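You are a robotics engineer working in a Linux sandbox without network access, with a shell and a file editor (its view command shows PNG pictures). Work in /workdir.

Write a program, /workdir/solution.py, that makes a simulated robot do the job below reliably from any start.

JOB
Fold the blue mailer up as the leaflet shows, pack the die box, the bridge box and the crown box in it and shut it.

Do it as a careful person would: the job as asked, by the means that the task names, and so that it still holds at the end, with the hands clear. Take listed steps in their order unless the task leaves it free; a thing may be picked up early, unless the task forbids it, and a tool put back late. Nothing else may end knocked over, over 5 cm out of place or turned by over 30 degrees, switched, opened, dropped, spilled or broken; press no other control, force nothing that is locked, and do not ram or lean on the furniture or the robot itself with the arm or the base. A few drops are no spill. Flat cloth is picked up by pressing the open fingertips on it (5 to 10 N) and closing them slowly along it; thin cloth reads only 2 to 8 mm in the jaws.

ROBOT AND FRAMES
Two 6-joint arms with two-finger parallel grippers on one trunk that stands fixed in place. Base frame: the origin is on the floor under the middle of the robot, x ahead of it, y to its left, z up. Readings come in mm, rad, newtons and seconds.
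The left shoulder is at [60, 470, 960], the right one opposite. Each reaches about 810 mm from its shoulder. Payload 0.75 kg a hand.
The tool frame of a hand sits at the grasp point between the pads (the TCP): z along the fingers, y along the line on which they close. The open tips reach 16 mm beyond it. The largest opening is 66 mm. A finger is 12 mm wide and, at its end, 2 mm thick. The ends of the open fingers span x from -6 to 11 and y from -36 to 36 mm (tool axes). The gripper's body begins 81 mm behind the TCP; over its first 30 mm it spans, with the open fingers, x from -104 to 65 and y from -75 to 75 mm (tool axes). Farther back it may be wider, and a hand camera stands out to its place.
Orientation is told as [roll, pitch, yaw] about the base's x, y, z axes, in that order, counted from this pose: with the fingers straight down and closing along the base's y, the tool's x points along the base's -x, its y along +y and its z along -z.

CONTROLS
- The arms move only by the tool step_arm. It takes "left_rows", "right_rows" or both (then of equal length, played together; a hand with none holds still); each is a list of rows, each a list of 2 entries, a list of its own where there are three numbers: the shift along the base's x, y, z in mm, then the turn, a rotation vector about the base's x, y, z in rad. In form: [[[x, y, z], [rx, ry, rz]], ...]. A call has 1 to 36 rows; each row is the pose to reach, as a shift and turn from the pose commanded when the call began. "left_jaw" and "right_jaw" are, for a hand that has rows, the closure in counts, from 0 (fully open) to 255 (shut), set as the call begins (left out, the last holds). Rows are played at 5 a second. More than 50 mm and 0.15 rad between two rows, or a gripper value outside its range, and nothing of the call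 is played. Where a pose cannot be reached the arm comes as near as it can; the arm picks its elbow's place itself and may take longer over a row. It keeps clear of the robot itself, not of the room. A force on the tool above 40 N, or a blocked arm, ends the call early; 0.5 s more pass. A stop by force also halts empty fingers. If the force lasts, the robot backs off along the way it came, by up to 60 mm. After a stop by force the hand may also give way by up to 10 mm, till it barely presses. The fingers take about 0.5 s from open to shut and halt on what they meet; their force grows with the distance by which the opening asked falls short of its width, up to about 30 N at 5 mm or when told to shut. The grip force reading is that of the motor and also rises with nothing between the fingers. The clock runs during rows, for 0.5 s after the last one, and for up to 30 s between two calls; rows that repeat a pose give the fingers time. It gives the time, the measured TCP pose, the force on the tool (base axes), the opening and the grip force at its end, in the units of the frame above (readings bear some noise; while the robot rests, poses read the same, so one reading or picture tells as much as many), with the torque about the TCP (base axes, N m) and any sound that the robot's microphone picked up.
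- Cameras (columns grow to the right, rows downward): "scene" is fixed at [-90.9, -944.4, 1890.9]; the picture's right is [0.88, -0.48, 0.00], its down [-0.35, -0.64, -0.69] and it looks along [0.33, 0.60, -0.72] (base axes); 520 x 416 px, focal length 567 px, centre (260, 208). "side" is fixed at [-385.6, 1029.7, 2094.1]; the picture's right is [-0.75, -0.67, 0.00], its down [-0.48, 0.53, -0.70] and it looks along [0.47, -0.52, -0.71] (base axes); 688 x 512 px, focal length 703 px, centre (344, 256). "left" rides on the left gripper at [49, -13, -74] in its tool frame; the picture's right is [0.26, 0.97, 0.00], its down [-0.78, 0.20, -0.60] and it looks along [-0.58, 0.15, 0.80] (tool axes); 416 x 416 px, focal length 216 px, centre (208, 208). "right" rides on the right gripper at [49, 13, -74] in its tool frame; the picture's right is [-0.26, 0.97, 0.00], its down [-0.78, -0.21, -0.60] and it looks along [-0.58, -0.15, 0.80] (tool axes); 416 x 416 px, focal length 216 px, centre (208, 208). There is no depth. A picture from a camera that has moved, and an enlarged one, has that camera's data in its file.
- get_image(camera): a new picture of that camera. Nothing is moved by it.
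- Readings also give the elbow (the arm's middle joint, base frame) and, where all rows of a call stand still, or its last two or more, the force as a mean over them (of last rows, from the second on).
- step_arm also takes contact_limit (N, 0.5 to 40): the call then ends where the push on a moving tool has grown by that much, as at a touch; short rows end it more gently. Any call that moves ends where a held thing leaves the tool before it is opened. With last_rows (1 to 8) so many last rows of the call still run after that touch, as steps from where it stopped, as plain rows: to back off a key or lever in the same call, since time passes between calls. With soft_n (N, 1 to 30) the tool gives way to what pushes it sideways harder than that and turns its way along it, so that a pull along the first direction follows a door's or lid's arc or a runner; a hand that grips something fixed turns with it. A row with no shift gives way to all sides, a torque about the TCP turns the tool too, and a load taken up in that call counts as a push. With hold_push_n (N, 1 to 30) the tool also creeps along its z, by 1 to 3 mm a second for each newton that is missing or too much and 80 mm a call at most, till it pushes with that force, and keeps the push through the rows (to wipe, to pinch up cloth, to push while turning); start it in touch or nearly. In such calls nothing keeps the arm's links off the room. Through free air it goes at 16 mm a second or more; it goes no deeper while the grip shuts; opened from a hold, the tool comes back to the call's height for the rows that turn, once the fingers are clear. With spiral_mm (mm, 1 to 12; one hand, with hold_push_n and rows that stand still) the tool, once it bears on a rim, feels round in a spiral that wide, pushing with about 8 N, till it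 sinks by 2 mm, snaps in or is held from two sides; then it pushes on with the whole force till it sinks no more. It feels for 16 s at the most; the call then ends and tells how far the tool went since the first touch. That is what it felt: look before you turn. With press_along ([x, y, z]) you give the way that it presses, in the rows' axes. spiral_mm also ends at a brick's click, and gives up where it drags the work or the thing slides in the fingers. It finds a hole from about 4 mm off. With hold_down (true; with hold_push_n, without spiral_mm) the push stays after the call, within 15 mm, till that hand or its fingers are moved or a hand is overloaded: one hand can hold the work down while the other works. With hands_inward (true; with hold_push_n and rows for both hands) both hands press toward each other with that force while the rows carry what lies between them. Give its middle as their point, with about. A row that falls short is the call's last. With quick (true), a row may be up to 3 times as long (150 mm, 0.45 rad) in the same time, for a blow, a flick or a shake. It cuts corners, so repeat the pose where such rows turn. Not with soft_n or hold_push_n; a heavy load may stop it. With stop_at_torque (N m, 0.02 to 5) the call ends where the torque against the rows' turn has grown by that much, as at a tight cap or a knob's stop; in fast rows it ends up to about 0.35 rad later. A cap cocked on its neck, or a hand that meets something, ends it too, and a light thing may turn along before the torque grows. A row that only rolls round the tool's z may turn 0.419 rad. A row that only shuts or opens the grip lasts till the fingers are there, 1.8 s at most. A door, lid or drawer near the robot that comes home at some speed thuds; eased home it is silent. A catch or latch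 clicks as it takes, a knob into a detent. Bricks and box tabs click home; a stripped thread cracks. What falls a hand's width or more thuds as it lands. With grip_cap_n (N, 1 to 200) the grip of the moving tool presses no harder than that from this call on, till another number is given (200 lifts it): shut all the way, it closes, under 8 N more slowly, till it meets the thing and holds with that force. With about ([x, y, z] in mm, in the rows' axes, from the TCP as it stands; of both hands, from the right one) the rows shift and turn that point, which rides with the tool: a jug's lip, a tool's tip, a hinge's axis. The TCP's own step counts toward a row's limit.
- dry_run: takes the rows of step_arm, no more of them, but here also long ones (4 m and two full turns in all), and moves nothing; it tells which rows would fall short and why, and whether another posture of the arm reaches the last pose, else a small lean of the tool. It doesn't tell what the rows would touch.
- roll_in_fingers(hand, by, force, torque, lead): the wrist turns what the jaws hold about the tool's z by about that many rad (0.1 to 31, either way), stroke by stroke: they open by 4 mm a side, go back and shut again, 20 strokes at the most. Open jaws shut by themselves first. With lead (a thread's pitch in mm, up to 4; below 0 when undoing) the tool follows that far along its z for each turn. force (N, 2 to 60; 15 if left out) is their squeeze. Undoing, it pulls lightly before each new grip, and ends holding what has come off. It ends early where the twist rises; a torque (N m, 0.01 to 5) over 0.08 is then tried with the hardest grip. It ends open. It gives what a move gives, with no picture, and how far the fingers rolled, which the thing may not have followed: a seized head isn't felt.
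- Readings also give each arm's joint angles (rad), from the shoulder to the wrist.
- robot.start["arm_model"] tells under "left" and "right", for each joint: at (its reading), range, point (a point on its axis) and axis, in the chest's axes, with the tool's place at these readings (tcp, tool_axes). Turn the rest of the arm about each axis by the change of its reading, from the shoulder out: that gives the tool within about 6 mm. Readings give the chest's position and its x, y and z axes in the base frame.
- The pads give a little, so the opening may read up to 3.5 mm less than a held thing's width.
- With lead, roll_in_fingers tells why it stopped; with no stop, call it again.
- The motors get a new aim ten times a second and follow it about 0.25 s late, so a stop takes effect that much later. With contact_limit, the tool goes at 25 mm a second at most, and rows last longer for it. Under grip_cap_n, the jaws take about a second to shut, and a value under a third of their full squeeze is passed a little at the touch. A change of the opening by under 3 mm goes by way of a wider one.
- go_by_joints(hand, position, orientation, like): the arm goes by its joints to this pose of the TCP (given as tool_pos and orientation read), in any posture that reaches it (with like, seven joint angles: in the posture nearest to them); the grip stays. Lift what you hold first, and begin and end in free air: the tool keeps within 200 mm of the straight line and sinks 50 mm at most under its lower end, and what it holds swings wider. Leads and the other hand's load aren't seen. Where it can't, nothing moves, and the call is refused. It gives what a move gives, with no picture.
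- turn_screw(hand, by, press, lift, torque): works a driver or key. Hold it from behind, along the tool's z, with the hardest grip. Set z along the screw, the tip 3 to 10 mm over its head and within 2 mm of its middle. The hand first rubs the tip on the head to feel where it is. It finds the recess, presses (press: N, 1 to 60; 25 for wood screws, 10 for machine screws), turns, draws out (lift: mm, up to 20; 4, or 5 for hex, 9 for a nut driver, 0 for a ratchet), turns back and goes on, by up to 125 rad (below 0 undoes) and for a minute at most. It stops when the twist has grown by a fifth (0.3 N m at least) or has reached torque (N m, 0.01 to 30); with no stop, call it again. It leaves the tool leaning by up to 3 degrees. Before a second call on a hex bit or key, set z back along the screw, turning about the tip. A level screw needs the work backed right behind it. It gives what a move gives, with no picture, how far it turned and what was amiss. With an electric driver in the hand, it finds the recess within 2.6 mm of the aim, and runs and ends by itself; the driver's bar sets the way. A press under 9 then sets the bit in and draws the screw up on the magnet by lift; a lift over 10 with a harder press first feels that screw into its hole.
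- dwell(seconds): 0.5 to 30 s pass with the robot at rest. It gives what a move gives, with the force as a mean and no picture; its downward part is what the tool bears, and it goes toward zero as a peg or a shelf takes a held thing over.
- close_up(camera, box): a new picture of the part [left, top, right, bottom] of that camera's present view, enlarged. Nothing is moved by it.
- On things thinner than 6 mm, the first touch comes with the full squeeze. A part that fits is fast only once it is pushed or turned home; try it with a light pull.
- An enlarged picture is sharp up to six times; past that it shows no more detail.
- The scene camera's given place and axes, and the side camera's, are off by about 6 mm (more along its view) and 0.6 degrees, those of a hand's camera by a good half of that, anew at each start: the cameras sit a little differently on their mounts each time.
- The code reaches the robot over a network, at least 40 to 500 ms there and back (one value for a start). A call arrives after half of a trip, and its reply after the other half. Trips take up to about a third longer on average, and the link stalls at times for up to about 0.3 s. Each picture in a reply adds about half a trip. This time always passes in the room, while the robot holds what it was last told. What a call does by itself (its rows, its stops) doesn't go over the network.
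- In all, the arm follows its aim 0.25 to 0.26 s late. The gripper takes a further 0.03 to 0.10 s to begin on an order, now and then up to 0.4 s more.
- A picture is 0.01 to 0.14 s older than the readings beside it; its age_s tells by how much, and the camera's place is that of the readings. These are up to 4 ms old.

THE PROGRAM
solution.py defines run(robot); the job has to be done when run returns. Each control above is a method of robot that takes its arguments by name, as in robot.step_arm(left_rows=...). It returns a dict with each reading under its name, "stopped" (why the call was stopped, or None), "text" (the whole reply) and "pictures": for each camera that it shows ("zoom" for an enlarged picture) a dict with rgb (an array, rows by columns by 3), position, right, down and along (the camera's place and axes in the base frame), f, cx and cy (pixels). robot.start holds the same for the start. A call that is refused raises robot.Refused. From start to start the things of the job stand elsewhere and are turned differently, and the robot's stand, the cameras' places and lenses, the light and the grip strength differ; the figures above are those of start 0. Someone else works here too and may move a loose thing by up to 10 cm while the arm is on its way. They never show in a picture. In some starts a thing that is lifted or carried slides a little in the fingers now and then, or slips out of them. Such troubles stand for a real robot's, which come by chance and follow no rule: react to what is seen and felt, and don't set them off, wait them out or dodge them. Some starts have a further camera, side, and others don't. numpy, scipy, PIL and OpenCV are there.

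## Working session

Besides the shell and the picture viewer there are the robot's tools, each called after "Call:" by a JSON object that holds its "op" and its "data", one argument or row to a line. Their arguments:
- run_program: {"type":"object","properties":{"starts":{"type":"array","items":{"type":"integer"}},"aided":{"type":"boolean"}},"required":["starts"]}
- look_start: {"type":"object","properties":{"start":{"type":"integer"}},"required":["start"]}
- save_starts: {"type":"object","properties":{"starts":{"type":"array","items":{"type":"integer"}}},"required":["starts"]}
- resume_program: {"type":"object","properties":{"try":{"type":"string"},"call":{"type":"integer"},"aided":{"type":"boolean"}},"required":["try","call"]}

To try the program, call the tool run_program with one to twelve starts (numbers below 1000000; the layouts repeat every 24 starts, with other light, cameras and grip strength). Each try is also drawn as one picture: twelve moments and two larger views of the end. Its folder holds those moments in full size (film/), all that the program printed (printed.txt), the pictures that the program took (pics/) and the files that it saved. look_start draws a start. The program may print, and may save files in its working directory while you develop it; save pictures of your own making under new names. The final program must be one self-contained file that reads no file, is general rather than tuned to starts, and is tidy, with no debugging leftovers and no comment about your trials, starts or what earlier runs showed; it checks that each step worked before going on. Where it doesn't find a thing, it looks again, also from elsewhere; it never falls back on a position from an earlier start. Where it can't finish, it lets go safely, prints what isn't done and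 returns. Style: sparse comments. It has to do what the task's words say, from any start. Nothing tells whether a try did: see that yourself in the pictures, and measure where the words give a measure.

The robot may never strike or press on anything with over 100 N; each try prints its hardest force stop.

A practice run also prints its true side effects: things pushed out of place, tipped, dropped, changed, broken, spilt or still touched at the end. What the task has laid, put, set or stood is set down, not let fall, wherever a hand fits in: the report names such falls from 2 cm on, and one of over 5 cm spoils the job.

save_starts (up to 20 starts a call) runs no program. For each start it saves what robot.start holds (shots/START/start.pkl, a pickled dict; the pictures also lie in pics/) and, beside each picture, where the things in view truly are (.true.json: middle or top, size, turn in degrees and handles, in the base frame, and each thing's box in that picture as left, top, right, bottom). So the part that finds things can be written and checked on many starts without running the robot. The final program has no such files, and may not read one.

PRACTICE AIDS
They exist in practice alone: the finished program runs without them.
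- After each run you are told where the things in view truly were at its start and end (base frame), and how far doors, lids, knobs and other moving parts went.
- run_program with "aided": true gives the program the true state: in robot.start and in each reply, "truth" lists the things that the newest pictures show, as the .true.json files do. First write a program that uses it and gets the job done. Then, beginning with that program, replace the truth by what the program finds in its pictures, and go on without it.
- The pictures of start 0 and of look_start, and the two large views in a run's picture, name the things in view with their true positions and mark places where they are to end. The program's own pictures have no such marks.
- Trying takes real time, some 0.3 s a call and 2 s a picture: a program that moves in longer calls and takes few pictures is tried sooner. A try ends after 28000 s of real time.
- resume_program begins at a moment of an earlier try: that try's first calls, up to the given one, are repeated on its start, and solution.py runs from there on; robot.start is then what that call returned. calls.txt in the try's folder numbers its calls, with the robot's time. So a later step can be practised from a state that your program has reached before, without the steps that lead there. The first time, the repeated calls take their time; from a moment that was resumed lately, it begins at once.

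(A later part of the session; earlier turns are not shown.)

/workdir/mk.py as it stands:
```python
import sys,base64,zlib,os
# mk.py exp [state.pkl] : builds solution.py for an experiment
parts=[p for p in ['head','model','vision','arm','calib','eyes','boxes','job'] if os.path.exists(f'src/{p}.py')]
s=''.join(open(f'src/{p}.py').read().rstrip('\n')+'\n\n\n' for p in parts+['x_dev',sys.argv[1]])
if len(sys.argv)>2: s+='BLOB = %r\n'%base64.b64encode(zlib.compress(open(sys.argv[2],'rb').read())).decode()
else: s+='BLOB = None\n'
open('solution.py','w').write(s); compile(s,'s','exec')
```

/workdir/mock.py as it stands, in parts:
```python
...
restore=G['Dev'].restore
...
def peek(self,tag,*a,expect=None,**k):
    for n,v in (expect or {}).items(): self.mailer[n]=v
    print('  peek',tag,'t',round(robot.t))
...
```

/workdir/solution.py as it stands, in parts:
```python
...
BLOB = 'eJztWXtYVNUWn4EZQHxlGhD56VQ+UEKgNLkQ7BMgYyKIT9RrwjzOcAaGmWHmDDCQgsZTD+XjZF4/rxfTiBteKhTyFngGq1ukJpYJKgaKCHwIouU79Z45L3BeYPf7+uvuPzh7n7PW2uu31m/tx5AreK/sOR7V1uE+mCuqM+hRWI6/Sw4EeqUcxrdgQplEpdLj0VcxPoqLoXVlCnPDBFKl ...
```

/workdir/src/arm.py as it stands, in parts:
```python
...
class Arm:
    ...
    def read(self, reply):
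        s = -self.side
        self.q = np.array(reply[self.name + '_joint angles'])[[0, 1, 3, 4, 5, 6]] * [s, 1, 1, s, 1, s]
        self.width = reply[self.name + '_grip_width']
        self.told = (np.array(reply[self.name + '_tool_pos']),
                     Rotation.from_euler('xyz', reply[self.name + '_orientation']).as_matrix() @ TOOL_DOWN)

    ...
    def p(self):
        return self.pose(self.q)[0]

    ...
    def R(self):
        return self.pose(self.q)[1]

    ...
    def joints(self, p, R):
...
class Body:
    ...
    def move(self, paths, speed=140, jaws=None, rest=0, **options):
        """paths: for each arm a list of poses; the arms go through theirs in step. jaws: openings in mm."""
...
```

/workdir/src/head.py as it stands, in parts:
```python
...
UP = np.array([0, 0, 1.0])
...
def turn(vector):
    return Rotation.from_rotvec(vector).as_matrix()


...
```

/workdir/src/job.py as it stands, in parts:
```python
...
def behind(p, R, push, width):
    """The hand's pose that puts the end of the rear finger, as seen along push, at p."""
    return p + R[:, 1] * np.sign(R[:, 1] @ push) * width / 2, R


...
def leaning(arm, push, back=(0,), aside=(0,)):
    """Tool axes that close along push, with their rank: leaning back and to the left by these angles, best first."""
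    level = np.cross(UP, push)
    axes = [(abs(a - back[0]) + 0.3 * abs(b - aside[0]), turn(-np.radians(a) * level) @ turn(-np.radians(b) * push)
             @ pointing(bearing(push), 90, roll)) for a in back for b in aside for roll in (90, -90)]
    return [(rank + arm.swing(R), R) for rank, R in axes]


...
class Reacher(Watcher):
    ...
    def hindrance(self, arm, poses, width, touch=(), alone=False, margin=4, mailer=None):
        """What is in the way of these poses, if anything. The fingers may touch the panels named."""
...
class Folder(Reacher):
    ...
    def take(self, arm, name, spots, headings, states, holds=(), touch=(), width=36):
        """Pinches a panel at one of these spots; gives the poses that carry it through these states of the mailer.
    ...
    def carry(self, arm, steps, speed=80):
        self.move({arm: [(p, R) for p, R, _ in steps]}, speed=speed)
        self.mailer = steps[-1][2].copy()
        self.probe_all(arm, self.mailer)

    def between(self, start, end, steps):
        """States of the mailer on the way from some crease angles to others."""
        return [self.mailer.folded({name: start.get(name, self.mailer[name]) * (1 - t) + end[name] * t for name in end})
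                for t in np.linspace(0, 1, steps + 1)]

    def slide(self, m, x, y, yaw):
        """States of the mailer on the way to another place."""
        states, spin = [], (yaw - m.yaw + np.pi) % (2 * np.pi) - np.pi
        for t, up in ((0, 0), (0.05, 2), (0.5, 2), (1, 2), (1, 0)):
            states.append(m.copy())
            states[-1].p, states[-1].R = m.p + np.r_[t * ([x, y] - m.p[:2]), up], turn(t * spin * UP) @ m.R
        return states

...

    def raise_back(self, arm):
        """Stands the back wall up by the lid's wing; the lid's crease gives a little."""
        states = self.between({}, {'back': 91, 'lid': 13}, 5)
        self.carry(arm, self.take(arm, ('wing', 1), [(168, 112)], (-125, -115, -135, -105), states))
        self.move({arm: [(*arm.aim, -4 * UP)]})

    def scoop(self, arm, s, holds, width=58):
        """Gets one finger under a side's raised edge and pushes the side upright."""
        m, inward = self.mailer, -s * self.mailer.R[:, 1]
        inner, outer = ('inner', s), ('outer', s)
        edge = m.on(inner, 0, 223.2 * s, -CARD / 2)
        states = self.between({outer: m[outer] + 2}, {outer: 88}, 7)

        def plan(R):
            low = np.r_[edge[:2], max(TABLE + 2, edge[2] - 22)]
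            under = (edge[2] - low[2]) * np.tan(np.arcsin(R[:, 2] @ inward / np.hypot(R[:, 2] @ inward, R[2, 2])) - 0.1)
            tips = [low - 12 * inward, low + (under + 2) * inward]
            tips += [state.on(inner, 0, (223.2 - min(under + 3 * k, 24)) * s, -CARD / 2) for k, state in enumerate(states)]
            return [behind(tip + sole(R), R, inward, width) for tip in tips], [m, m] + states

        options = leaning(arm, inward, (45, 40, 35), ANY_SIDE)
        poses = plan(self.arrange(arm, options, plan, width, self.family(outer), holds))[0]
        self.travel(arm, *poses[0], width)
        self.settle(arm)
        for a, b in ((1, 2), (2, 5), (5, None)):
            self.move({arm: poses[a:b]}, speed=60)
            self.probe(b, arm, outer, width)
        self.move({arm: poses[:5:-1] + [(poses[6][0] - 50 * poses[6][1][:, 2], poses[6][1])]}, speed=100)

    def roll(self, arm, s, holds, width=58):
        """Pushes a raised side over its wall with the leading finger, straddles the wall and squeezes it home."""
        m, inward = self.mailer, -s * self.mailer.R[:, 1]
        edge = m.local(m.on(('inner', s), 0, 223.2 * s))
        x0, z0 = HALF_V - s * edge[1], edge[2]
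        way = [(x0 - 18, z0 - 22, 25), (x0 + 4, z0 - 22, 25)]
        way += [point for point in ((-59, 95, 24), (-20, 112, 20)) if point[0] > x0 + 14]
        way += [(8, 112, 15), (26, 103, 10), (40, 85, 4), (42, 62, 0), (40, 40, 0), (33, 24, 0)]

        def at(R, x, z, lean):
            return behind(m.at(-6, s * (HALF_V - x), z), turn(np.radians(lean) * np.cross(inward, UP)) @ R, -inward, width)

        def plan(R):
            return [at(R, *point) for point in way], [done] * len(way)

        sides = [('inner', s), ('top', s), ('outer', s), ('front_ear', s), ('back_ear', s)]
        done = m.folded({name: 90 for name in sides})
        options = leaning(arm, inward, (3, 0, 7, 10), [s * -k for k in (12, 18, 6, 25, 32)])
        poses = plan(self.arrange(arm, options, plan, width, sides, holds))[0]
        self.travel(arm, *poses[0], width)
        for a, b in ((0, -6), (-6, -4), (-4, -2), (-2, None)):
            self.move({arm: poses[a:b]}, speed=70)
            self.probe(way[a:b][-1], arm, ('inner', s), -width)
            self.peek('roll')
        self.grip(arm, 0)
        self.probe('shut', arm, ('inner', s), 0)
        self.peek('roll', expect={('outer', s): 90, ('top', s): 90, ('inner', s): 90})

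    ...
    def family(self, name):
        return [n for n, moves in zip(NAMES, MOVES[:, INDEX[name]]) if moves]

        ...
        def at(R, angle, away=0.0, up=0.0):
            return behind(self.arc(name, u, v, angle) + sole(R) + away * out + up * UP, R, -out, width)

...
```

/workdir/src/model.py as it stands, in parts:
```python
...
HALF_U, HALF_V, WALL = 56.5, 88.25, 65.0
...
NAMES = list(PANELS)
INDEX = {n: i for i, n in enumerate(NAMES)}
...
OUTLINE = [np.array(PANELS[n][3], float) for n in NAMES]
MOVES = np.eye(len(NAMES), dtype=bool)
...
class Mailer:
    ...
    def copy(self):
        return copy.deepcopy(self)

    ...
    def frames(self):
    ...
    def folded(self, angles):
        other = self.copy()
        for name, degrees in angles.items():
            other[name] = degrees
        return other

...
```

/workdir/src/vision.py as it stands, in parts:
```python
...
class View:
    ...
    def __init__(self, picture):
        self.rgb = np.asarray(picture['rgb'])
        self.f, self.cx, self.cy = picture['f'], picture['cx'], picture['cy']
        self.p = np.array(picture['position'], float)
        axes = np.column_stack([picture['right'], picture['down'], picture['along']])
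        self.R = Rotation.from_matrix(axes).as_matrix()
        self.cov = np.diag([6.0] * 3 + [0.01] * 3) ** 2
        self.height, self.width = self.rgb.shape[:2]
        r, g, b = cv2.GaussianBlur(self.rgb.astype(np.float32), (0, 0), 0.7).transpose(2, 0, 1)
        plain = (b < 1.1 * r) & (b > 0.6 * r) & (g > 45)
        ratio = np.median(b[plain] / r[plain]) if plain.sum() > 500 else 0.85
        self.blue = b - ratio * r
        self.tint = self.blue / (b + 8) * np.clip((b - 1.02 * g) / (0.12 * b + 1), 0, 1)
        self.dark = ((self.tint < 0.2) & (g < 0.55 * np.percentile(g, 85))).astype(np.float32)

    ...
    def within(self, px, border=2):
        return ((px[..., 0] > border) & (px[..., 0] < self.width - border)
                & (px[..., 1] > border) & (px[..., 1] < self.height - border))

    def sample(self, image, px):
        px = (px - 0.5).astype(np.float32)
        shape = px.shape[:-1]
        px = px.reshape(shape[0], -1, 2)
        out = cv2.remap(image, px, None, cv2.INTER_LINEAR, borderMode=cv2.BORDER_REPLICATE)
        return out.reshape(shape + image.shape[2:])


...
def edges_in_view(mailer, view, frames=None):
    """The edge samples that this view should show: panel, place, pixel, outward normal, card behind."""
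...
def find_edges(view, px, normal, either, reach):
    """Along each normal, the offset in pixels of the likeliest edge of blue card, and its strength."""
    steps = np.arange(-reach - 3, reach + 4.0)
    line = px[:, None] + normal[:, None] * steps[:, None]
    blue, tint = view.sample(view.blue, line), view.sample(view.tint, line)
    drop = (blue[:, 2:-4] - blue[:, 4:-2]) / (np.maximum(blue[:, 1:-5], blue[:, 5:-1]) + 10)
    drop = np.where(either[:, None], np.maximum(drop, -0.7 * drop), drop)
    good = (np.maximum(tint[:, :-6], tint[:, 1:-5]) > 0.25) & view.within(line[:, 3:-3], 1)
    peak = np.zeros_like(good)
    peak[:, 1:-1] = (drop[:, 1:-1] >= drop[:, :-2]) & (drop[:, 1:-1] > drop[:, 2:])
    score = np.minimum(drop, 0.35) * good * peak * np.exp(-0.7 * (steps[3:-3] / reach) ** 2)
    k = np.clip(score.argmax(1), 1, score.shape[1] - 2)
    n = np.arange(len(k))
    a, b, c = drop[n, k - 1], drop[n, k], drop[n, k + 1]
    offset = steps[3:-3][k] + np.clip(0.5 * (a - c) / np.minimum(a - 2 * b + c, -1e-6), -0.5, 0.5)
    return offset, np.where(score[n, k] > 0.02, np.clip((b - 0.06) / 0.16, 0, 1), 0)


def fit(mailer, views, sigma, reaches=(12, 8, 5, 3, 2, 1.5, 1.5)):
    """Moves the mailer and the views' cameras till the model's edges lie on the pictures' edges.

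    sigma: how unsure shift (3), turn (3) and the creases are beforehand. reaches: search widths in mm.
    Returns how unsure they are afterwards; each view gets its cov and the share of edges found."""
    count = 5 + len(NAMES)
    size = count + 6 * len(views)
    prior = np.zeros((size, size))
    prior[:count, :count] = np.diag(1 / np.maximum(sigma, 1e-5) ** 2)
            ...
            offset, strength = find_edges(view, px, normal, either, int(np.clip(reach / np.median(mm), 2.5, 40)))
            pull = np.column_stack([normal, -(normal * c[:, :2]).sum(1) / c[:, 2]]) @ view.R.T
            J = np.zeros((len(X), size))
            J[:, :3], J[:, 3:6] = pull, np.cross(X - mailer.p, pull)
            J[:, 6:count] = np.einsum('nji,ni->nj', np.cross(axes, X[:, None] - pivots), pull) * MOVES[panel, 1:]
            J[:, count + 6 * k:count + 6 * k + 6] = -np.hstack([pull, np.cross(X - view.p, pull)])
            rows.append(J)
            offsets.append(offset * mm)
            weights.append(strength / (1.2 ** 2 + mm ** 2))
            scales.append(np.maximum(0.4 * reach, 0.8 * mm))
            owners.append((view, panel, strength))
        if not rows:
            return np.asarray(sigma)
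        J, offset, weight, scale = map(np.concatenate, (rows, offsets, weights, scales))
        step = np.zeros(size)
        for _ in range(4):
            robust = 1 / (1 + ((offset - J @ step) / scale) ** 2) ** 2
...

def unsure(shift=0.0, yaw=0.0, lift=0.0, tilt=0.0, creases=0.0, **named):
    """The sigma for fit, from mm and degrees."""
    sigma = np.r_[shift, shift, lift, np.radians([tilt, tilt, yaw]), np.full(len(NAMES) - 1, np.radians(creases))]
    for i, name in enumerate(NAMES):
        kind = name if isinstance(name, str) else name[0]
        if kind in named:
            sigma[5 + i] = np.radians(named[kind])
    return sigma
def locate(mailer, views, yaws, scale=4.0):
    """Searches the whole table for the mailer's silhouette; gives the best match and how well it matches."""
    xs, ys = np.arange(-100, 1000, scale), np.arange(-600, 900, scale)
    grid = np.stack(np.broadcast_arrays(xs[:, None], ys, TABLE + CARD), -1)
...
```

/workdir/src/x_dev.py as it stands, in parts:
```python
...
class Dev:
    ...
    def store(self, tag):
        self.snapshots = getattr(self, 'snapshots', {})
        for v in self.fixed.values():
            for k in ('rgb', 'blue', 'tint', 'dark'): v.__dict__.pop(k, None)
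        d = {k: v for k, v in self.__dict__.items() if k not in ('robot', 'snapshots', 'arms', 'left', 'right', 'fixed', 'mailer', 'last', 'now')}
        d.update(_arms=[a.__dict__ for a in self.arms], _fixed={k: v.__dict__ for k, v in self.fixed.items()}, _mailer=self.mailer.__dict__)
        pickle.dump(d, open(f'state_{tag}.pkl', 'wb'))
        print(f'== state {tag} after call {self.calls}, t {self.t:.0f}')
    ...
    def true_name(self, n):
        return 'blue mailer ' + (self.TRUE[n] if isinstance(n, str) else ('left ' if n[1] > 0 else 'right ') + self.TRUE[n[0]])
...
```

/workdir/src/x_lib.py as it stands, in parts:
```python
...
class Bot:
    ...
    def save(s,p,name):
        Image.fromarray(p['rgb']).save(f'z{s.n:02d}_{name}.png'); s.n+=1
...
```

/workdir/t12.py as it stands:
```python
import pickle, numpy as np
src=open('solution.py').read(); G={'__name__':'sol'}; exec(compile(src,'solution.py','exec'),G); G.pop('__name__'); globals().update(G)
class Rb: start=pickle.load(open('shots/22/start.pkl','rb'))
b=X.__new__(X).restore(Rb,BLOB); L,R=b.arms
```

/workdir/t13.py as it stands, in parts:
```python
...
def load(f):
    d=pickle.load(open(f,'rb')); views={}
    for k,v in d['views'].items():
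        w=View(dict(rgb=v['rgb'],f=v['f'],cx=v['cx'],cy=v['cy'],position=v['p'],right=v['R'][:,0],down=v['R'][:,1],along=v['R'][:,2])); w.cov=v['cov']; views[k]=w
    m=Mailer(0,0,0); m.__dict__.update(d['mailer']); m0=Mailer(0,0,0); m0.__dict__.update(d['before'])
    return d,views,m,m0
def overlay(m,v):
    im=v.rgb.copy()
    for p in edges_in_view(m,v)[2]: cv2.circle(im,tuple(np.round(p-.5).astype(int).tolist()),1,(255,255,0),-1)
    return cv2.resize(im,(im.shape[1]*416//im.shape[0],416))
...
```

```bash
cd /workdir && python mk.py e14 runs/049_start22/state_half.pkl && cat > t14.py <<'E'
exec(open('t12.py').read())
import collections
m0=b.mailer.copy()
def station(x,y,yaw,**ang):
    m=m0.copy(); m.p[:2]=x,y; m.R=turn([0,0,np.radians(yaw)]); return m
m=station(350,130,0); m['back']=91; m['lid']=0; b.mailer=m
s=-1; inward=-s*m.R[:,1]
way=[(-140,60,25),(-59, 95, 24), (-20, 112, 20),(8, 112, 15), (26, 103, 10), (40, 85, 4), (42, 62, 0), (40, 40, 0), (33, 24, 0)]
for aside in (6,12,18,25):
  for rank,Rr in leaning(R,inward,(3,),[aside]):
    print('aside',aside,'z',(Rr[:,2]@m.R).round(2).tolist(),'x',(Rr[:,0]@m.R).round(2).tolist())
    for x,z,lean in way:
        pose=behind(m.at(-6, s*(HALF_V-x), z), turn(np.radians(lean)*np.cross(inward,UP))@Rr, -inward, 58)
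        print('   ',x,z,lean,np.round(R.joints(*pose),2).tolist(), b.hindrance(R,[pose],58,b.family(('outer',-1))+[('front_ear',-1),('back_ear',-1)],alone=True,mailer=m.folded({('outer',-1):90,('top',-1):90,('inner',-1):90})))
E
python t14.py
```

```text
aside 6 z [0.1, 0.05, -0.99] x [-0.99, 0.01, -0.1]
    -140 60 25 [0.75, 0.41, 2.05, 0.86, 0.37, 0.02] None
    -59 95 24 [0.9, 0.47, 1.77, 0.45, 0.5, 0.58] None
    -20 112 20 [0.97, 0.53, 1.55, 0.23, 0.67, 0.84] None
    8 112 15 [1.02, 0.63, 1.33, 0.11, 0.85, 0.98] None
    26 103 10 [1.05, 0.74, 1.14, 0.04, 1.0, 1.05] None
    40 85 4 [1.08, 0.89, 0.9, -0.02, 1.19, 1.1] body tuck
    42 62 0 [1.1, 0.99, 0.77, -0.06, 1.28, 1.12] body tuck
    40 40 0 [1.1, 1.01, 0.81, -0.06, 1.22, 1.12] body ('wing', -1)
    33 24 0 [1.09, 1.0, 0.88, -0.06, 1.16, 1.12] body ('wing', -1)
aside 6 z [0.1, 0.05, -0.99] x [0.99, -0.01, 0.1]
    -140 60 25 [0.76, 0.4, 2.07, 0.88, 0.36, -3.13] the joints
    -59 95 24 [0.91, 0.46, 1.79, 0.45, 0.48, -2.55] None
    -20 112 20 [0.98, 0.52, 1.57, 0.23, 0.66, -2.29] None
    8 112 15 [1.03, 0.63, 1.35, 0.11, 0.83, -2.15] None
    26 103 10 [1.06, 0.73, 1.16, 0.04, 0.99, -2.08] None
    40 85 4 [1.09, 0.88, 0.93, -0.03, 1.17, -2.03] None
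    42 62 0 [1.11, 0.98, 0.8, -0.06, 1.26, -2.02] None
    40 40 0 [1.11, 1.0, 0.84, -0.06, 1.21, -2.01] None
    33 24 0 [1.1, 0.99, 0.91, -0.06, 1.14, -2.01] None
aside 12 z [0.21, 0.05, -0.98] x [-0.98, 0.01, -0.21]
    -140 60 25 [0.8, 0.39, 2.11, 0.93, 0.22, -0.02] the joints
    -59 95 24 [0.94, 0.44, 1.83, 0.28, 0.37, 0.77] None
    -20 112 20 [1.01, 0.51, 1.61, 0.07, 0.57, 1.01] None
    8 112 15 [1.06, 0.6, 1.4, -0.03, 0.76, 1.12] None
    26 103 10 [1.09, 0.71, 1.21, -0.09, 0.92, 1.16] None
    40 85 4 [1.12, 0.85, 0.99, -0.14, 1.1, 1.19] body tuck
    42 62 0 [1.13, 0.94, 0.88, -0.17, 1.18, 1.19] body tuck
    40 40 0 [1.13, 0.96, 0.91, -0.17, 1.13, 1.2] body lid
    33 24 0 [1.13, 0.96, 0.97, -0.18, 1.07, 1.21] body ('wing', -1)
aside 12 z [0.21, 0.05, -0.98] x [0.98, -0.01, 0.21]
    -140 60 25 [0.81, 0.38, 2.13, 0.96, 0.21, 3.11] the joints
    -59 95 24 [0.95, 0.44, 1.84, 0.27, 0.36, -2.35] None
    -20 112 20 [1.02, 0.5, 1.63, 0.06, 0.56, -2.11] None
    8 112 15 [1.07, 0.6, 1.42, -0.04, 0.75, -2.01] None
    26 103 10 [1.1, 0.7, 1.23, -0.09, 0.91, -1.97] None
    40 85 4 [1.13, 0.84, 1.01, -0.14, 1.09, -1.94] None
    42 62 0 [1.14, 0.93, 0.9, -0.17, 1.17, -1.94] None
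    40 40 0 [1.14, 0.95, 0.93, -0.17, 1.12, -1.93] None
    33 24 0 [1.14, 0.95, 0.99, -0.18, 1.06, -1.92] None
aside 18 z [0.31, 0.05, -0.95] x [-0.95, 0.02, -0.31]
    -140 60 25 [0.85, 0.37, 2.17, 1.21, 0.07, -0.25] the joints
    -59 95 24 [0.99, 0.43, 1.88, -0.06, 0.27, 1.13] None
    -20 112 20 [1.05, 0.49, 1.66, -0.16, 0.49, 1.25] None
    8 112 15 [1.1, 0.59, 1.45, -0.21, 0.69, 1.29] None
    26 103 10 [1.13, 0.69, 1.27, -0.24, 0.85, 1.3] None
    40 85 4 [1.16, 0.82, 1.07, -0.26, 1.03, 1.29] body tuck
    42 62 0 [1.17, 0.91, 0.96, -0.29, 1.11, 1.29] body tuck
    40 40 0 [1.17, 0.93, 0.99, -0.29, 1.06, 1.3] body tuck
    33 24 0 [1.16, 0.93, 1.05, -0.3, 1.0, 1.32] body ('wing', -1)
aside 18 z [0.31, 0.05, -0.95] x [0.95, -0.02, 0.31]
    -140 60 25 [0.86, 0.37, 2.18, 1.36, 0.06, 2.75] the joints
    -59 95 24 [1.0, 0.42, 1.89, -0.09, 0.26, -1.97] None
    -20 112 20 [1.07, 0.49, 1.67, -0.18, 0.49, -1.87] None
    8 112 15 [1.11, 0.58, 1.47, -0.22, 0.68, -1.83] None
    26 103 10 [1.14, 0.68, 1.29, -0.24, 0.84, -1.83] None
    40 85 4 [1.17, 0.81, 1.08, -0.27, 1.02, -1.84] None
    42 62 0 [1.18, 0.9, 0.98, -0.29, 1.1, -1.84] None
    40 40 0 [1.18, 0.93, 1.01, -0.3, 1.05, -1.82] None
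    33 24 0 [1.17, 0.93, 1.06, -0.31, 0.99, -1.81] None
aside 25 z [0.42, 0.05, -0.91] x [-0.91, 0.02, -0.42]
    -140 60 25 [0.92, 0.37, 2.22, -2.45, 0.12, -2.82] the joints
    -59 95 24 [1.05, 0.42, 1.92, -0.73, 0.24, 1.83] the joints
    -20 112 20 [1.11, 0.48, 1.71, -0.51, 0.45, 1.61] None
    8 112 15 [1.15, 0.58, 1.51, -0.45, 0.64, 1.53] None
    26 103 10 [1.17, 0.67, 1.33, -0.43, 0.8, 1.48] None
    40 85 4 [1.2, 0.8, 1.14, -0.43, 0.97, 1.43] None
    42 62 0 [1.21, 0.89, 1.04, -0.44, 1.04, 1.42] None
    40 40 0 [1.21, 0.91, 1.06, -0.45, 1.0, 1.44] None
    33 24 0 [1.2, 0.92, 1.12, -0.47, 0.95, 1.47] None
aside 25 z [0.42, 0.05, -0.91] x [0.91, -0.02, 0.42]
    -140 60 25 [0.93, 0.38, 2.22, -2.44, 0.13, 0.33] the joints
    -59 95 24 [1.06, 0.42, 1.93, -0.77, 0.24, -1.25] the joints
    -20 112 20 [1.12, 0.48, 1.72, -0.53, 0.45, -1.5] None
    8 112 15 [1.16, 0.57, 1.52, -0.46, 0.64, -1.59] None
    26 103 10 [1.19, 0.67, 1.34, -0.44, 0.8, -1.64] None
    40 85 4 [1.21, 0.8, 1.15, -0.43, 0.96, -1.69] None
    42 62 0 [1.22, 0.88, 1.06, -0.44, 1.04, -1.71] None
    40 40 0 [1.22, 0.91, 1.08, -0.46, 0.99, -1.68] the platform
    33 24 0 [1.21, 0.92, 1.13, -0.47, 0.94, -1.66] the platform
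```

```bash
cd /workdir && cat > t14.py <<'E'
exec(open('t12.py').read())
import collections
m0=b.mailer.copy()
def station(x,y,yaw,**ang):
    m=m0.copy(); m.p[:2]=x,y; m.R=turn([0,0,np.radians(yaw)]); return m
s=-1
way=[(-126,59,12),(-59, 95, 12), (-20, 112, 12),(8, 112, 12), (26, 103, 10), (40, 85, 4), (42, 62, 0), (40, 40, 0), (33, 24, 0)]
for st in ((350,130,0),(370,120,0),(370,120,10),(370,120,20)):
 for lid in (0,7,13):
  m=station(*st); m['back']=91; m['lid']=lid; b.mailer=m; inward=-s*m.R[:,1]
  out=[]
  for aside in (6,12,18,25,32):
   for k,(rank,Rr) in enumerate(leaning(R,inward,(2,),[aside])):
    why=None
    for x,z,lean in way:
        pose=behind(m.at(-6, s*(HALF_V-x), z), turn(np.radians(lean)*np.cross(inward,UP))@Rr, -inward, 58)
        why=why or b.hindrance(R,[pose],58,b.family(('outer',-1))+[('front_ear',-1),('back_ear',-1)],alone=True,mailer=m.folded({('outer',-1):90,('top',-1):90,('inner',-1):90}))
    if not why: out.append((aside,k))
  print(st,lid,out)
E
python t14.py
```

```text
(350, 130, 0) 0 [(6, 1), (12, 1), (18, 1), (25, 0), (32, 0)]
(350, 130, 0) 7 [(18, 1), (32, 0)]
(350, 130, 0) 13 []
(370, 120, 0) 0 [(6, 1), (12, 1), (18, 1), (25, 0), (25, 1), (32, 0)]
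(370, 120, 0) 7 [(18, 1), (25, 1), (32, 0)]
(370, 120, 0) 13 [(25, 1)]
(370, 120, 10) 0 [(6, 1), (12, 1), (18, 1), (25, 0), (25, 1)]
(370, 120, 10) 7 [(18, 1), (25, 1)]
(370, 120, 10) 13 [(25, 1)]
(370, 120, 20) 0 [(12, 1), (18, 1), (25, 0), (25, 1)]
(370, 120, 20) 7 [(18, 1), (25, 1)]
(370, 120, 20) 13 [(25, 1)]
```

```bash
cd /workdir && python - <<'E'
s=open('src/job.py').read()
a=s.index("    def raise_back("); e=s.index("    def scoop(")
s=s[:a]+'''    def raise_back(self, arm, *place):
        """Stands the back wall up by the lid's wing and keeps it so; the lid's crease gives till the hand bears down."""
        states = self.between({}, {'back': 91, 'lid': 13}, 5)
        states += self.slide(states[-1], *place)
        states.append(states[-1].folded({'lid': 0}))
        steps = self.take(arm, ('wing', 1), [(168, 112)], (-125, -115, -135, -105), states)
        self.carry(arm, steps[:-1])
        self.move({arm: [(p, R, -7 * UP) for p, R, _ in steps[-2:]]}, speed=60)
        self.mailer = steps[-1][2]

'''+s[e:]
s=s.replace("way = [(x0 - 18, z0 - 22, 25), (x0 + 4, z0 - 22, 25)]","way = [(x0 - 18, z0 - 22, 12), (x0 + 4, z0 - 22, 12)]")
s=s.replace("((-59, 95, 24), (-20, 112, 20))","((-59, 95, 12), (-20, 112, 12))").replace("(8, 112, 15), (26","(8, 112, 12), (26")
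s=s.replace("(3, 0, 7, 10), [s * -k for k in (12, 18, 6, 25, 32)]","(2, 5, 8), [s * -k for k in (18, 25, 12, 32, 6)]")
open('src/job.py','w').write(s)
E
cat > src/e14.py <<'E'
class X(Dev, Folder): pass
def run(robot):
    b = X.__new__(X).restore(robot, BLOB); L, R = b.arms; o = 'outer', -1
    b.probing = not hasattr(robot, 'cmd'); b.mailer['back'] = 42
    b.raise_back(L, 370, 122, 0); b.peek('back'); b.store('back')
    b.roll(R, -1, None); b.store('rolled')
E
python mk.py e14 runs/049_start22/state_half.pkl && python mock.py
```

```text
  peek back t 16
     right z[0.31, 0.23, -0.92]>[0.31, 0.03, -0.95] x[ 1.  -0.1  0.3] other at[ 54.4 112.  111.5] z[0.01, -0.82, -0.57] gap 107
  peek roll t 24
  peek roll t 26
  peek roll t 28
  peek roll t 29
  peek roll t 31
```

Call:
{"op": "resume_program", "data": {
  "try": "049_start22",
  "call": 236,
  "aided": true
}}

```text
start 22: the program crashed; ended at 488 s after 5 calls; force stops 0; side effects: none; picture: runs/050_start22/film.png
truly, at the start (base frame, mm): blue mailer middle [374.0, 163.0, 741.0], turned -80.0 degrees; die box middle [587.0, -188.0, 755.0], turned -87.0 degrees; blue mailer inside top [378.0, 164.0, 743.0], turned -80.0 degrees; bridge box middle [502.0, -183.0, 754.0], turned -94.0 degrees; crown box middle [422.0, -178.0, 754.0], turned -100.0 degrees; blue mailer front wall middle [286.0, 148.0, 741.0], turned to 0.0 degrees (shut 90.0, open 0.0); blue mailer right front ear middle [306.0, 40.0, 741.0], turned to -0.0 degrees (shut 90.0, open 0.0); blue mailer right outer wall middle [395.0, 44.0, 741.0], turned to -0.0 degrees (shut 90.0, open 0.0); blue mailer right wall top middle [401.0, 9.0, 741.0], turned to 0.0 degrees (shut 90.0, open 0.0); blue mailer back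 wall middle [461.0, 179.0, 741.0], turned to 0.0 degrees (shut 90.0, open 0.0); blue mailer left front ear middle [268.0, 256.0, 741.0], turned to -0.0 degrees (shut 90.0, open 0.0); blue mailer right back ear middle [479.0, 70.0, 741.0], turned to 0.0 degrees (shut 90.0, open 0.0); blue mailer left outer wall middle [353.0, 282.0, 741.0], turned to -0.0 degrees (shut 90.0, open 0.0); blue mailer right inner wall middle [407.0, -26.0, 741.0], turned to 0.0 degrees (shut 90.0, open 0.0); blue mailer left wall top middle [346.0, 318.0, 741.0], turned to 0.0 degrees (shut 90.0, open 0.0); blue mailer left back ear middle [441.0, 287.0, 741.0], turned to 0.0 degrees (shut 90.0, open 0.0)
truly, at the end (base frame, mm): blue mailer middle [362.0, 133.0, 771.0], turned -90.0 degrees; die box middle [587.0, -188.0, 755.0], turned -87.0 degrees; bridge box middle [502.0, -183.0, 754.0], turned -94.0 degrees; crown box middle [422.0, -178.0, 754.0], turned -100.0 degrees; blue mailer left back ear middle [441.0, 228.0, 765.0], turned to 64.4 degrees (shut 90.0, open 0.0); blue mailer left lid wing middle [530.0, 234.0, 742.0], turned to 0.2 degrees (shut 90.0, open 0.0); blue mailer right inner wall middle [395.0, -38.0, 824.0], turned to 1.2 degrees (shut 90.0, open 0.0); blue mailer left outer wall middle [362.0, 254.0, 772.0], turned to 0.2 degrees (shut 90.0, open 0.0); blue mailer left wall top middle [362.0, 289.0, 772.0], turned to -0.0 degrees (shut 90.0, open 0.0); blue mailer lid middle [530.0, 133.0, 742.0], turned to 0.3 degrees (shut 90.0, open 0.0); blue mailer left front ear middle [343.0, 222.0, 828.0], turned to 78.3 degrees (shut 90.0, open 0.0); blue mailer left inner wall middle [362.0, 325.0, 772.0], turned to -0.0 degrees (shut 90.0, open 0.0); blue mailer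 back wall middle [443.0, 133.0, 742.0], turned to 31.4 degrees (shut 90.0, open 0.0); blue mailer right wall top middle [384.0, -11.0, 806.0], turned to 1.1 degrees (shut 90.0, open 0.0); blue mailer tuck flap middle [614.0, 133.0, 742.0], turned to -0.7 degrees (shut 90.0, open 0.0); blue mailer right outer wall middle [372.0, 18.0, 787.0], turned to 36.6 degrees (shut 90.0, open 0.0)
truly, parts that move: blue mailer front wall turns from 90 (shut) to 0 (open) degrees: 0 at the start, 0 to 68.4 on the way, 67.2 at the end; blue mailer right front ear turns from 90 (shut) to 0 (open) degrees: -0 at the start, -0 to 86.7 on the way, 81.7 at the end; blue mailer right outer wall turns from 90 (shut) to 0 (open) degrees: -0 at the start, -0.1 to 83.9 on the way, 36.6 at the end; blue mailer right wall top turns from 90 (shut) to 0 (open) degrees: 0 at the start, 0 to 5.1 on the way, 1.1 at the end; blue mailer back wall turns from 90 (shut) to 0 (open) degrees: 0 at the start, -0.1 to 41.8 on the way, 31.4 at the end; blue mailer left front ear turns from 90 (shut) to 0 (open) degrees: -0 at the start, -0 to 78.3 on the way, 78.3 at the end; blue mailer right back ear turns from 90 (shut) to 0 (open) degrees: 0 at the start, 0 to 165.3 on the way, 87.6 at the end; blue mailer left outer wall turns from 90 (shut) to 0 (open) degrees: -0 at the start, -0 to 0.2 on the way, 0.2 at the end
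Traceback (most recent call last):
  File "solution.py", line 1367, in run
    b.raise_back(L, 370, 122, 0); b.peek('back'); b.store('back')
    ~~~~~~~~~~~~^^^^^^^^^^^^^^^^
  File "solution.py", line 1142, in raise_back
    steps = self.take(arm, ('wing', 1), [(168, 112)], (-125, -115, -135, -105), states)
  File "solution.py", line 1037, in take
    raise Trouble(f'the pinch missed the {name}')
<run_path>.Trouble: the pinch missed the ('wing', 1)
```

```bash
cd /workdir && cat runs/050_start22/printed.txt | head; tail -8 runs/050_start22/calls.txt; ls runs/050_start22/film
```

```text
Traceback (most recent call last):
  File "solution.py", line 1367, in run
    b.raise_back(L, 370, 122, 0); b.peek('back'); b.store('back')
    ~~~~~~~~~~~~^^^^^^^^^^^^^^^^
  File "solution.py", line 1142, in raise_back
    steps = self.take(arm, ('wing', 1), [(168, 112)], (-125, -115, -135, -105), states)
234 474.8 s close_up
235 475.4 s get_image
236 476.1 s get_image
237 480.2 s step_arm
238 481.8 s step_arm
239 484.8 s step_arm
240 486.2 s step_arm
241 487.7 s step_arm
00_377s.png
01_377s.png
02_398s.png
03_398s.png
04_425s.png
05_425s.png
06_448s.png
07_448s.png
08_473s.png
09_473s.png
10_488s.png
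11_488s.png
```

View /workdir/runs/050_start22/film.png

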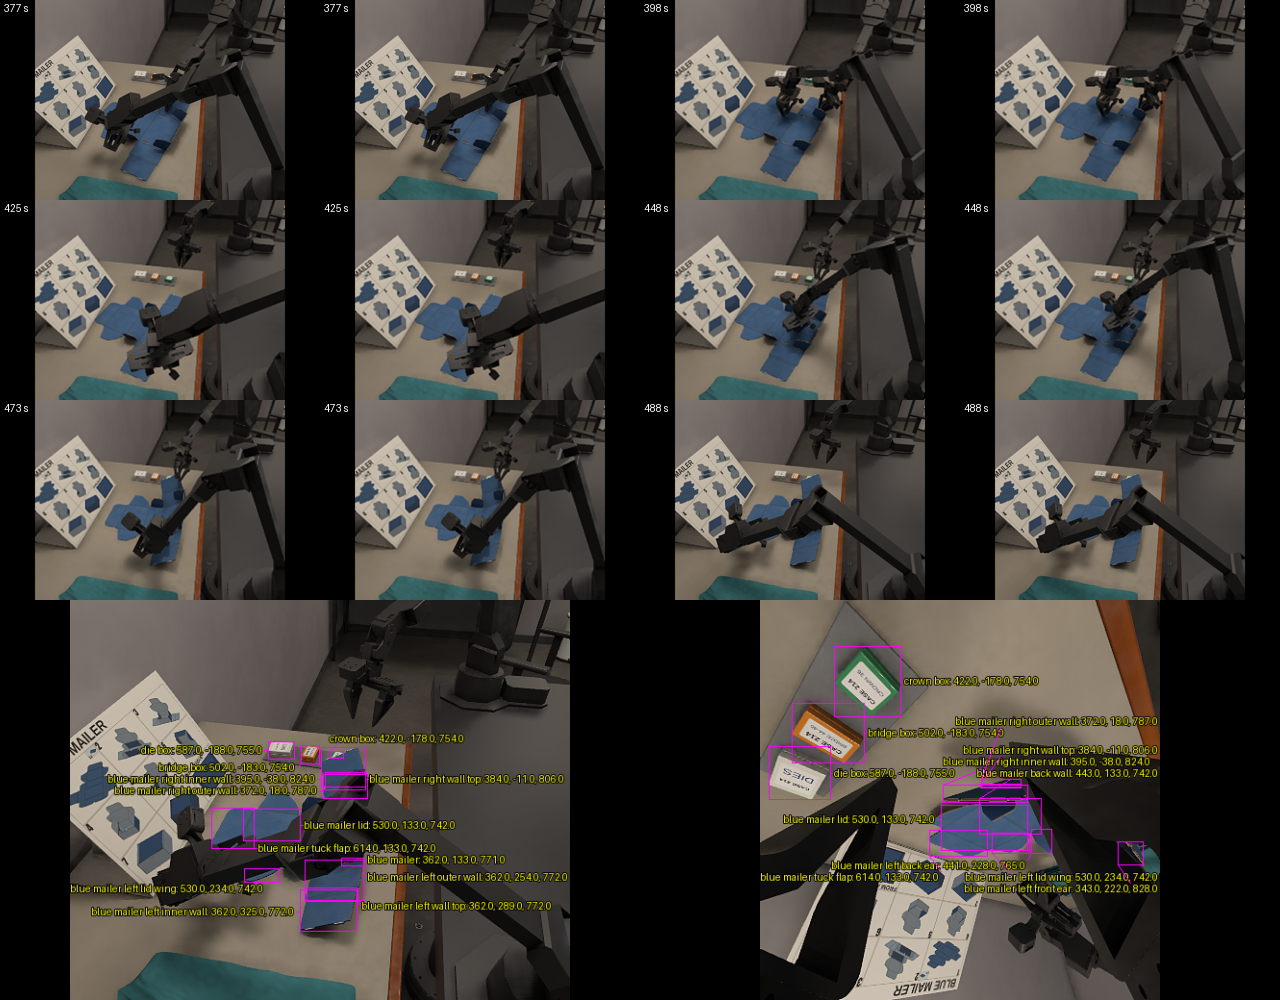

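```bash
cd /workdir && cat t13.py; ls runs/04*/v*.pkl
```

```text
import glob,sys,time
exec(open('t12.py').read())
def load(f):
    d=pickle.load(open(f,'rb')); views={}
    for k,v in d['views'].items():
        w=View(dict(rgb=v['rgb'],f=v['f'],cx=v['cx'],cy=v['cy'],position=v['p'],right=v['R'][:,0],down=v['R'][:,1],along=v['R'][:,2])); w.cov=v['cov']; views[k]=w
    m=Mailer(0,0,0); m.__dict__.update(d['mailer']); m0=Mailer(0,0,0); m0.__dict__.update(d['before'])
    return d,views,m,m0
def overlay(m,v):
    im=v.rgb.copy()
    for p in edges_in_view(m,v)[2]: cv2.circle(im,tuple(np.round(p-.5).astype(int).tolist()),1,(255,255,0),-1)
    return cv2.resize(im,(im.shape[1]*416//im.shape[0],416))
if __name__=='__main__':
  rng=np.random.default_rng(0)
  for f in sorted(glob.glob('runs/04[4-9]_*/v*.pkl')):
    d,views,m,m0=load(f); out=[]
    known=[n for n in NAMES[1:] if b.true_name(n) in d['truth']]
    for k in range(3):
        t=m.copy(); t.p=t.p+np.r_[rng.normal(0,5,2),0]; t.R=turn([0,0,rng.normal(0,.04)])@t.R
        for n in NAMES[1:]:
            if m[n]>5: t[n]+=rng.normal(0,7)
        vs=[copy.copy(v) for v in views.values()]; t0=time.time()
        sig=unsure(8,4,creases=2); sig[6:]=np.where(m.angle[1:]>.09,.17,.035)
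        s=fit(t,vs,sig)
        e={str(n):round(t[n]-m[n]) for n in known if abs(t[n]-m[n])>2.5}
        out.append(f"{(t.p-m.p)[:2]} {np.degrees(t.yaw-m.yaw):.1f} {e}")
    print(f[5:8],f.split('/')[-1],*out,[f"{v.found.sum():.0f}/{v.expected.sum()}" for v in vs],f"{time.time()-t0:.1f}s back {t['back']:.0f}")
runs/042_start22/v11_tip.pkl
runs/042_start22/v12_sweep.pkl
runs/043_start22/v10_tip.pkl
runs/043_start22/v11_sweep.pkl
runs/044_start22/v09_tip.pkl
runs/045_start22/v10_sweep.pkl
runs/045_start22/v13_twist.pkl
runs/045_start22/v16_twist.pkl
runs/045_start22/v19_tip.pkl
runs/045_start22/v20_sweep.pkl
runs/045_start22/v21_end.pkl
runs/047_start22/v21_tip.pkl
runs/048_start22/v17_tip.pkl
runs/049_start22/v18_sweep.pkl
runs/049_start22/v19_scoop.pkl
runs/049_start22/v20_back.pkl
runs/049_start22/v21_back.pkl
```

```bash
cd /workdir && python - <<'E'
s=open('src/vision.py').read()
s=s.replace('''    good = (np.maximum(tint[:, :-6], tint[:, 1:-5]) > 0.25) & view.within(line[:, 3:-3], 1)
''','''    dark = view.sample(view.dark, line)
    good = (np.maximum(tint[:, :-6], tint[:, 1:-5]) > 0.25) & view.within(line[:, 3:-3], 1)
    good &= np.minimum(dark[:, 6:], view.sample(view.dark, line + 5 * normal[:, None])[:, 6:]) < 0.5
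''')
s=s.replace('''def fit(mailer, views, sigma, reaches=(12, 8, 5, 3, 2, 1.5, 1.5)):''','''def fit(mailer, views, sigma, reaches=(12, 8, 5, 3, 2, 1.5, 1.5), trust=np.ones(len(NAMES))):''')
s=s.replace("weights.append(strength / (1.2 ** 2 + mm ** 2))","weights.append(trust[panel] * strength / (1.2 ** 2 + mm ** 2))")
s=s.replace('''def unsure(''','''def agreement(mailer, views):
    """How well the model explains the pictures: edges where it has them, and blue all over its silhouette."""
    Rs, ps = frames = mailer.frames()
    total = 0
    for view in views:
        _, X, px, normal, either = edges_in_view(mailer, view, frames)
        if len(X) < 5:
            continue
        mm = np.median(view.project(X)[1][:, 2]) / view.f
        offset, strength = find_edges(view, px, normal, either, int(max(3, 3 / mm)))
        total += (strength * np.exp(-0.5 * (offset * mm) ** 2 / (1.5 ** 2 + mm ** 2))).sum()
        total -= 0.25 * (view.sample(view.dark, px[:, None]) < 0.5).sum()
        shape = np.zeros(view.votes.shape, np.uint8)
        for R, p, outline in zip(Rs, ps, OUTLINE):
            corners, c = view.project(p + outline @ R[:, :2].T)
            if c[:, 2].min() > 10:
                cv2.fillPoly(shape, [np.round(4 * corners - 4).astype(np.int32)], 1, shift=3)
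        total += (view.votes * shape).sum() * (2 * mm) ** 2 / 40
    return total


def estimate(mailer, views, sigma):
    """Like fit, but creases that are very unsure are first tried over their whole range."""
    loose = np.r_[False, sigma[6:] > 0.07]
    fit(mailer, [copy.copy(view) for view in views], np.where(np.r_[[False] * 5, loose], 0, sigma),
        trust=1.0 - MOVES[:, loose].any(1))
    expected = mailer.angle.copy()
    for i in np.tile(np.flatnonzero(loose), 1 + (loose.sum() > 1)):
        offsets = np.arange(-3 * sigma[5 + i], 3 * sigma[5 + i], 0.05)
        offsets = offsets[expected[i] + offsets > -0.15]
        scores = []
        for offset in offsets:
            mailer.angle[i] = expected[i] + offset
            scores.append(agreement(mailer, views) - 1.5 * (offset / sigma[5 + i]) ** 2)
        mailer.angle[i] = expected[i] + offsets[np.argmax(scores)]
    return fit(mailer, views, np.minimum(sigma, np.r_[3, 3, 3, np.full(len(NAMES) + 2, 0.04)]), reaches=(4, 3, 2, 1.5))


def unsure(''')
s=s.replace('''.astype(np.float32)

    def project''','''.astype(np.float32)
        self.votes = np.where(self.tint > 0.25, 1, self.dark - 1)[::2, ::2]

    def project''')
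s=s.replace("    return sigma\ndef locate","    return sigma\n\n\ndef locate")
open('src/vision.py','w').write(s)
E
python mk.py e14 runs/049_start22/state_half.pkl; cat > t15.py <<'E'
__name__='x'; exec(open('t13.py').read())
rng=np.random.default_rng(0)
moved={'tip':['front',('outer',-1),('back_ear',-1),('back_ear',1)],'sweep':['front',('back_ear',-1)],'twist':[('front_ear',1),('front_ear',-1)],'end':[('outer',-1),('back_ear',-1)],'scoop':[('outer',-1),('inner',-1)],'back':['back',('back_ear',1)]}
for f in sorted(glob.glob('runs/04[4-9]_*/v*.pkl')):
    d,views,m,m0=load(f); out=[]
    known=[n for n in NAMES[1:] if b.true_name(n) in d['truth']]
    for k in range(3):
        t=m.copy(); t.p=t.p+np.r_[rng.normal(0,5,2),0]; t.R=turn([0,0,rng.normal(0,.04)])@t.R
        sig=unsure(8,4,creases=2)
        for n in moved[d['tag']]: t[n]=max(0,t[n]+rng.normal(0,12)); sig[5+INDEX[n]]=.25
        vs=[copy.copy(v) for n,v in views.items() if k==0 or n!='side']; t0=time.time()
        s=estimate(t,vs,sig)
        e={str(n):round(t[n]-m[n]) for n in known if abs(t[n]-m[n])>2.5}
        out.append(f"{(t.p-m.p)[:2]} {np.degrees(t.yaw-m.yaw):.1f} {e}")
    print(f[5:8],f.split('/')[-1],*out,[f"{v.found.sum():.0f}/{v.expected.sum()}" for v in vs],f"{time.time()-t0:.1f}s back {t['back']:.0f}")
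E
python t15.py
```

```text
044 v09_tip.pkl [-0.3  0.1] -0.5 {"('back_ear', 1)": -13} [-0.5  0. ] -0.4 {"('back_ear', 1)": -14} [-0.6  0.1] -0.4 {"('back_ear', 1)": -13} ['90/466', '186/276', '194/474'] 9.9s back -0
045 v10_sweep.pkl [0.3 2.1] -0.5 {"('back_ear', -1)": 10} [-0.6  6.4] -0.8 {'front': 8, "('back_ear', -1)": 8} [-0.5  6.3] -0.8 {'front': 8, "('back_ear', -1)": 6} ['236/395', '0/71', '18/245'] 4.7s back 1
045 v13_twist.pkl [-0.2  0.4] 0.2 {"('front_ear', 1)": 18, "('front_ear', -1)": 20} [-0.   2.8] 0.1 {"('front_ear', 1)": 18, "('front_ear', -1)": 11} [0.6 5.2] -0.1 {"('front_ear', 1)": 21, "('front_ear', -1)": 13} ['167/482', '48/219', '83/422'] 5.1s back 0
045 v16_twist.pkl [-0.4 -0.3] 0.0 {"('front_ear', 1)": -5, "('front_ear', -1)": 16} [-0.5 -0.4] -0.0 {"('front_ear', 1)": -6, "('front_ear', -1)": 15} [-0.5 -0.4] -0.0 {"('front_ear', 1)": -6, "('front_ear', -1)": 14} ['240/479', '148/329', '93/259'] 6.1s back -1
045 v19_tip.pkl [0.1 0.1] -0.2 {"('back_ear', 1)": -11} [-0.1 -0.5] -0.1 {"('back_ear', 1)": -10, "('back_ear', -1)": -7} [ 0.  -0.1] -0.1 {"('back_ear', 1)": -10} ['115/487', '147/275', '113/413'] 9.9s back 6
045 v20_sweep.pkl [-0.7  0.5] 0.3 {} [0.1 1.8] -0.0 {'front': 9} [0.1 1.8] -0.0 {'front': 8} ['228/480', '113/212', '70/214'] 4.9s back 6
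045 v21_end.pkl [-1.  -0.1] 0.2 {'front': 3, 'back': -4, "('back_ear', 1)": -3} [-1.5 -1.1] 0.3 {'back': -3, "('back_ear', -1)": -3} [-1.5 -0.4] 0.3 {'back': -3, "('back_ear', -1)": -8} ['238/473', '106/211', '69/511'] 4.4s back 3
047 v21_tip.pkl [-0.5  0.2] 0.1 {"('back_ear', -1)": 27} [-0.6  0.6] 0.2 {"('back_ear', -1)": 25} [-0.6  0.8] 0.2 {"('back_ear', -1)": 37} ['120/481', '85/176', '140/311'] 10.4s back 2
048 v17_tip.pkl [0.5 0.9] -0.4 {"('back_ear', -1)": 30} [ 0.9 -0. ] -0.6 {"('back_ear', -1)": 31, "('outer', -1)": 7} [0.7 1.7] -0.7 {"('outer', 1)": -3, "('back_ear', -1)": 30, "('outer', -1)": 6} ['143/479', '83/177', '29/213'] 10.1s back 1
049 v18_sweep.pkl [0.7 1.4] -0.3 {} [0.  2.4] -0.4 {"('outer', -1)": -3} [0.6 1.7] -0.3 {} ['115/568', '175/581', '83/434'] 6.5s back -0
049 v19_scoop.pkl [-0.2  1.1] -0.4 {"('front_ear', 1)": -3} [-1.   2.4] -0.6 {} [-1.2  2.7] -0.6 {"('outer', -1)": -3, "('inner', -1)": 7} ['211/480', '50/214', '182/468'] 4.7s back -0
049 v20_back.pkl [-0.7  0.7] 0.5 {"('back_ear', 1)": -21} [-1.2  1.8] 0.5 {"('back_ear', 1)": -20} [-1.2  1.8] 0.5 {"('back_ear', 1)": -19} ['109/471', '44/250', '114/388'] 5.3s back 20
049 v21_back.pkl [-0.7  0.7] -0.6 {"('back_ear', 1)": -3} [0.  0.8] -0.2 {"('back_ear', 1)": -4} [-1.4  1.3] -0.7 {} ['207/513', '40/153', '7/274'] 5.6s back 82
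```

```bash
cd /workdir && cat > t16.py <<'E'
__name__='x'; exec(open('t13.py').read())
rows=[]
for f in sys.argv[1:]:
    d,views,m,m0=load(f); print(f,list(views),{str(n):round(m[n]) for n in NAMES if abs(m[n])>2})
    if 'v20_back' in f: m['back']=31
    rows.append(np.hstack([overlay(m,v) for v in views.values()]))
W=max(r.shape[1] for r in rows)
Image.fromarray(np.vstack([np.pad(r,((0,0),(0,W-r.shape[1]),(0,0))) for r in rows])).save('o.png')
E
python t16.py runs/045_start22/v13_twist.pkl runs/049_start22/v20_back.pkl runs/048_start22/v17_tip.pkl
```

```text
runs/045_start22/v13_twist.pkl ['scene', 'side', 'left', 'right'] {'front': 69, "('front_ear', 1)": 78, "('back_ear', 1)": 66}
runs/049_start22/v20_back.pkl ['scene', 'side', 'left', 'right'] {'front': 67, 'back': 42, "('front_ear', 1)": 78, "('back_ear', 1)": 65, "('front_ear', -1)": 82, "('back_ear', -1)": 88, "('outer', -1)": 37}
runs/048_start22/v17_tip.pkl ['scene', 'side', 'left', 'right'] {'front': 69, "('front_ear', 1)": 78, "('back_ear', 1)": 66, "('front_ear', -1)": 80, "('back_ear', -1)": 26}
```

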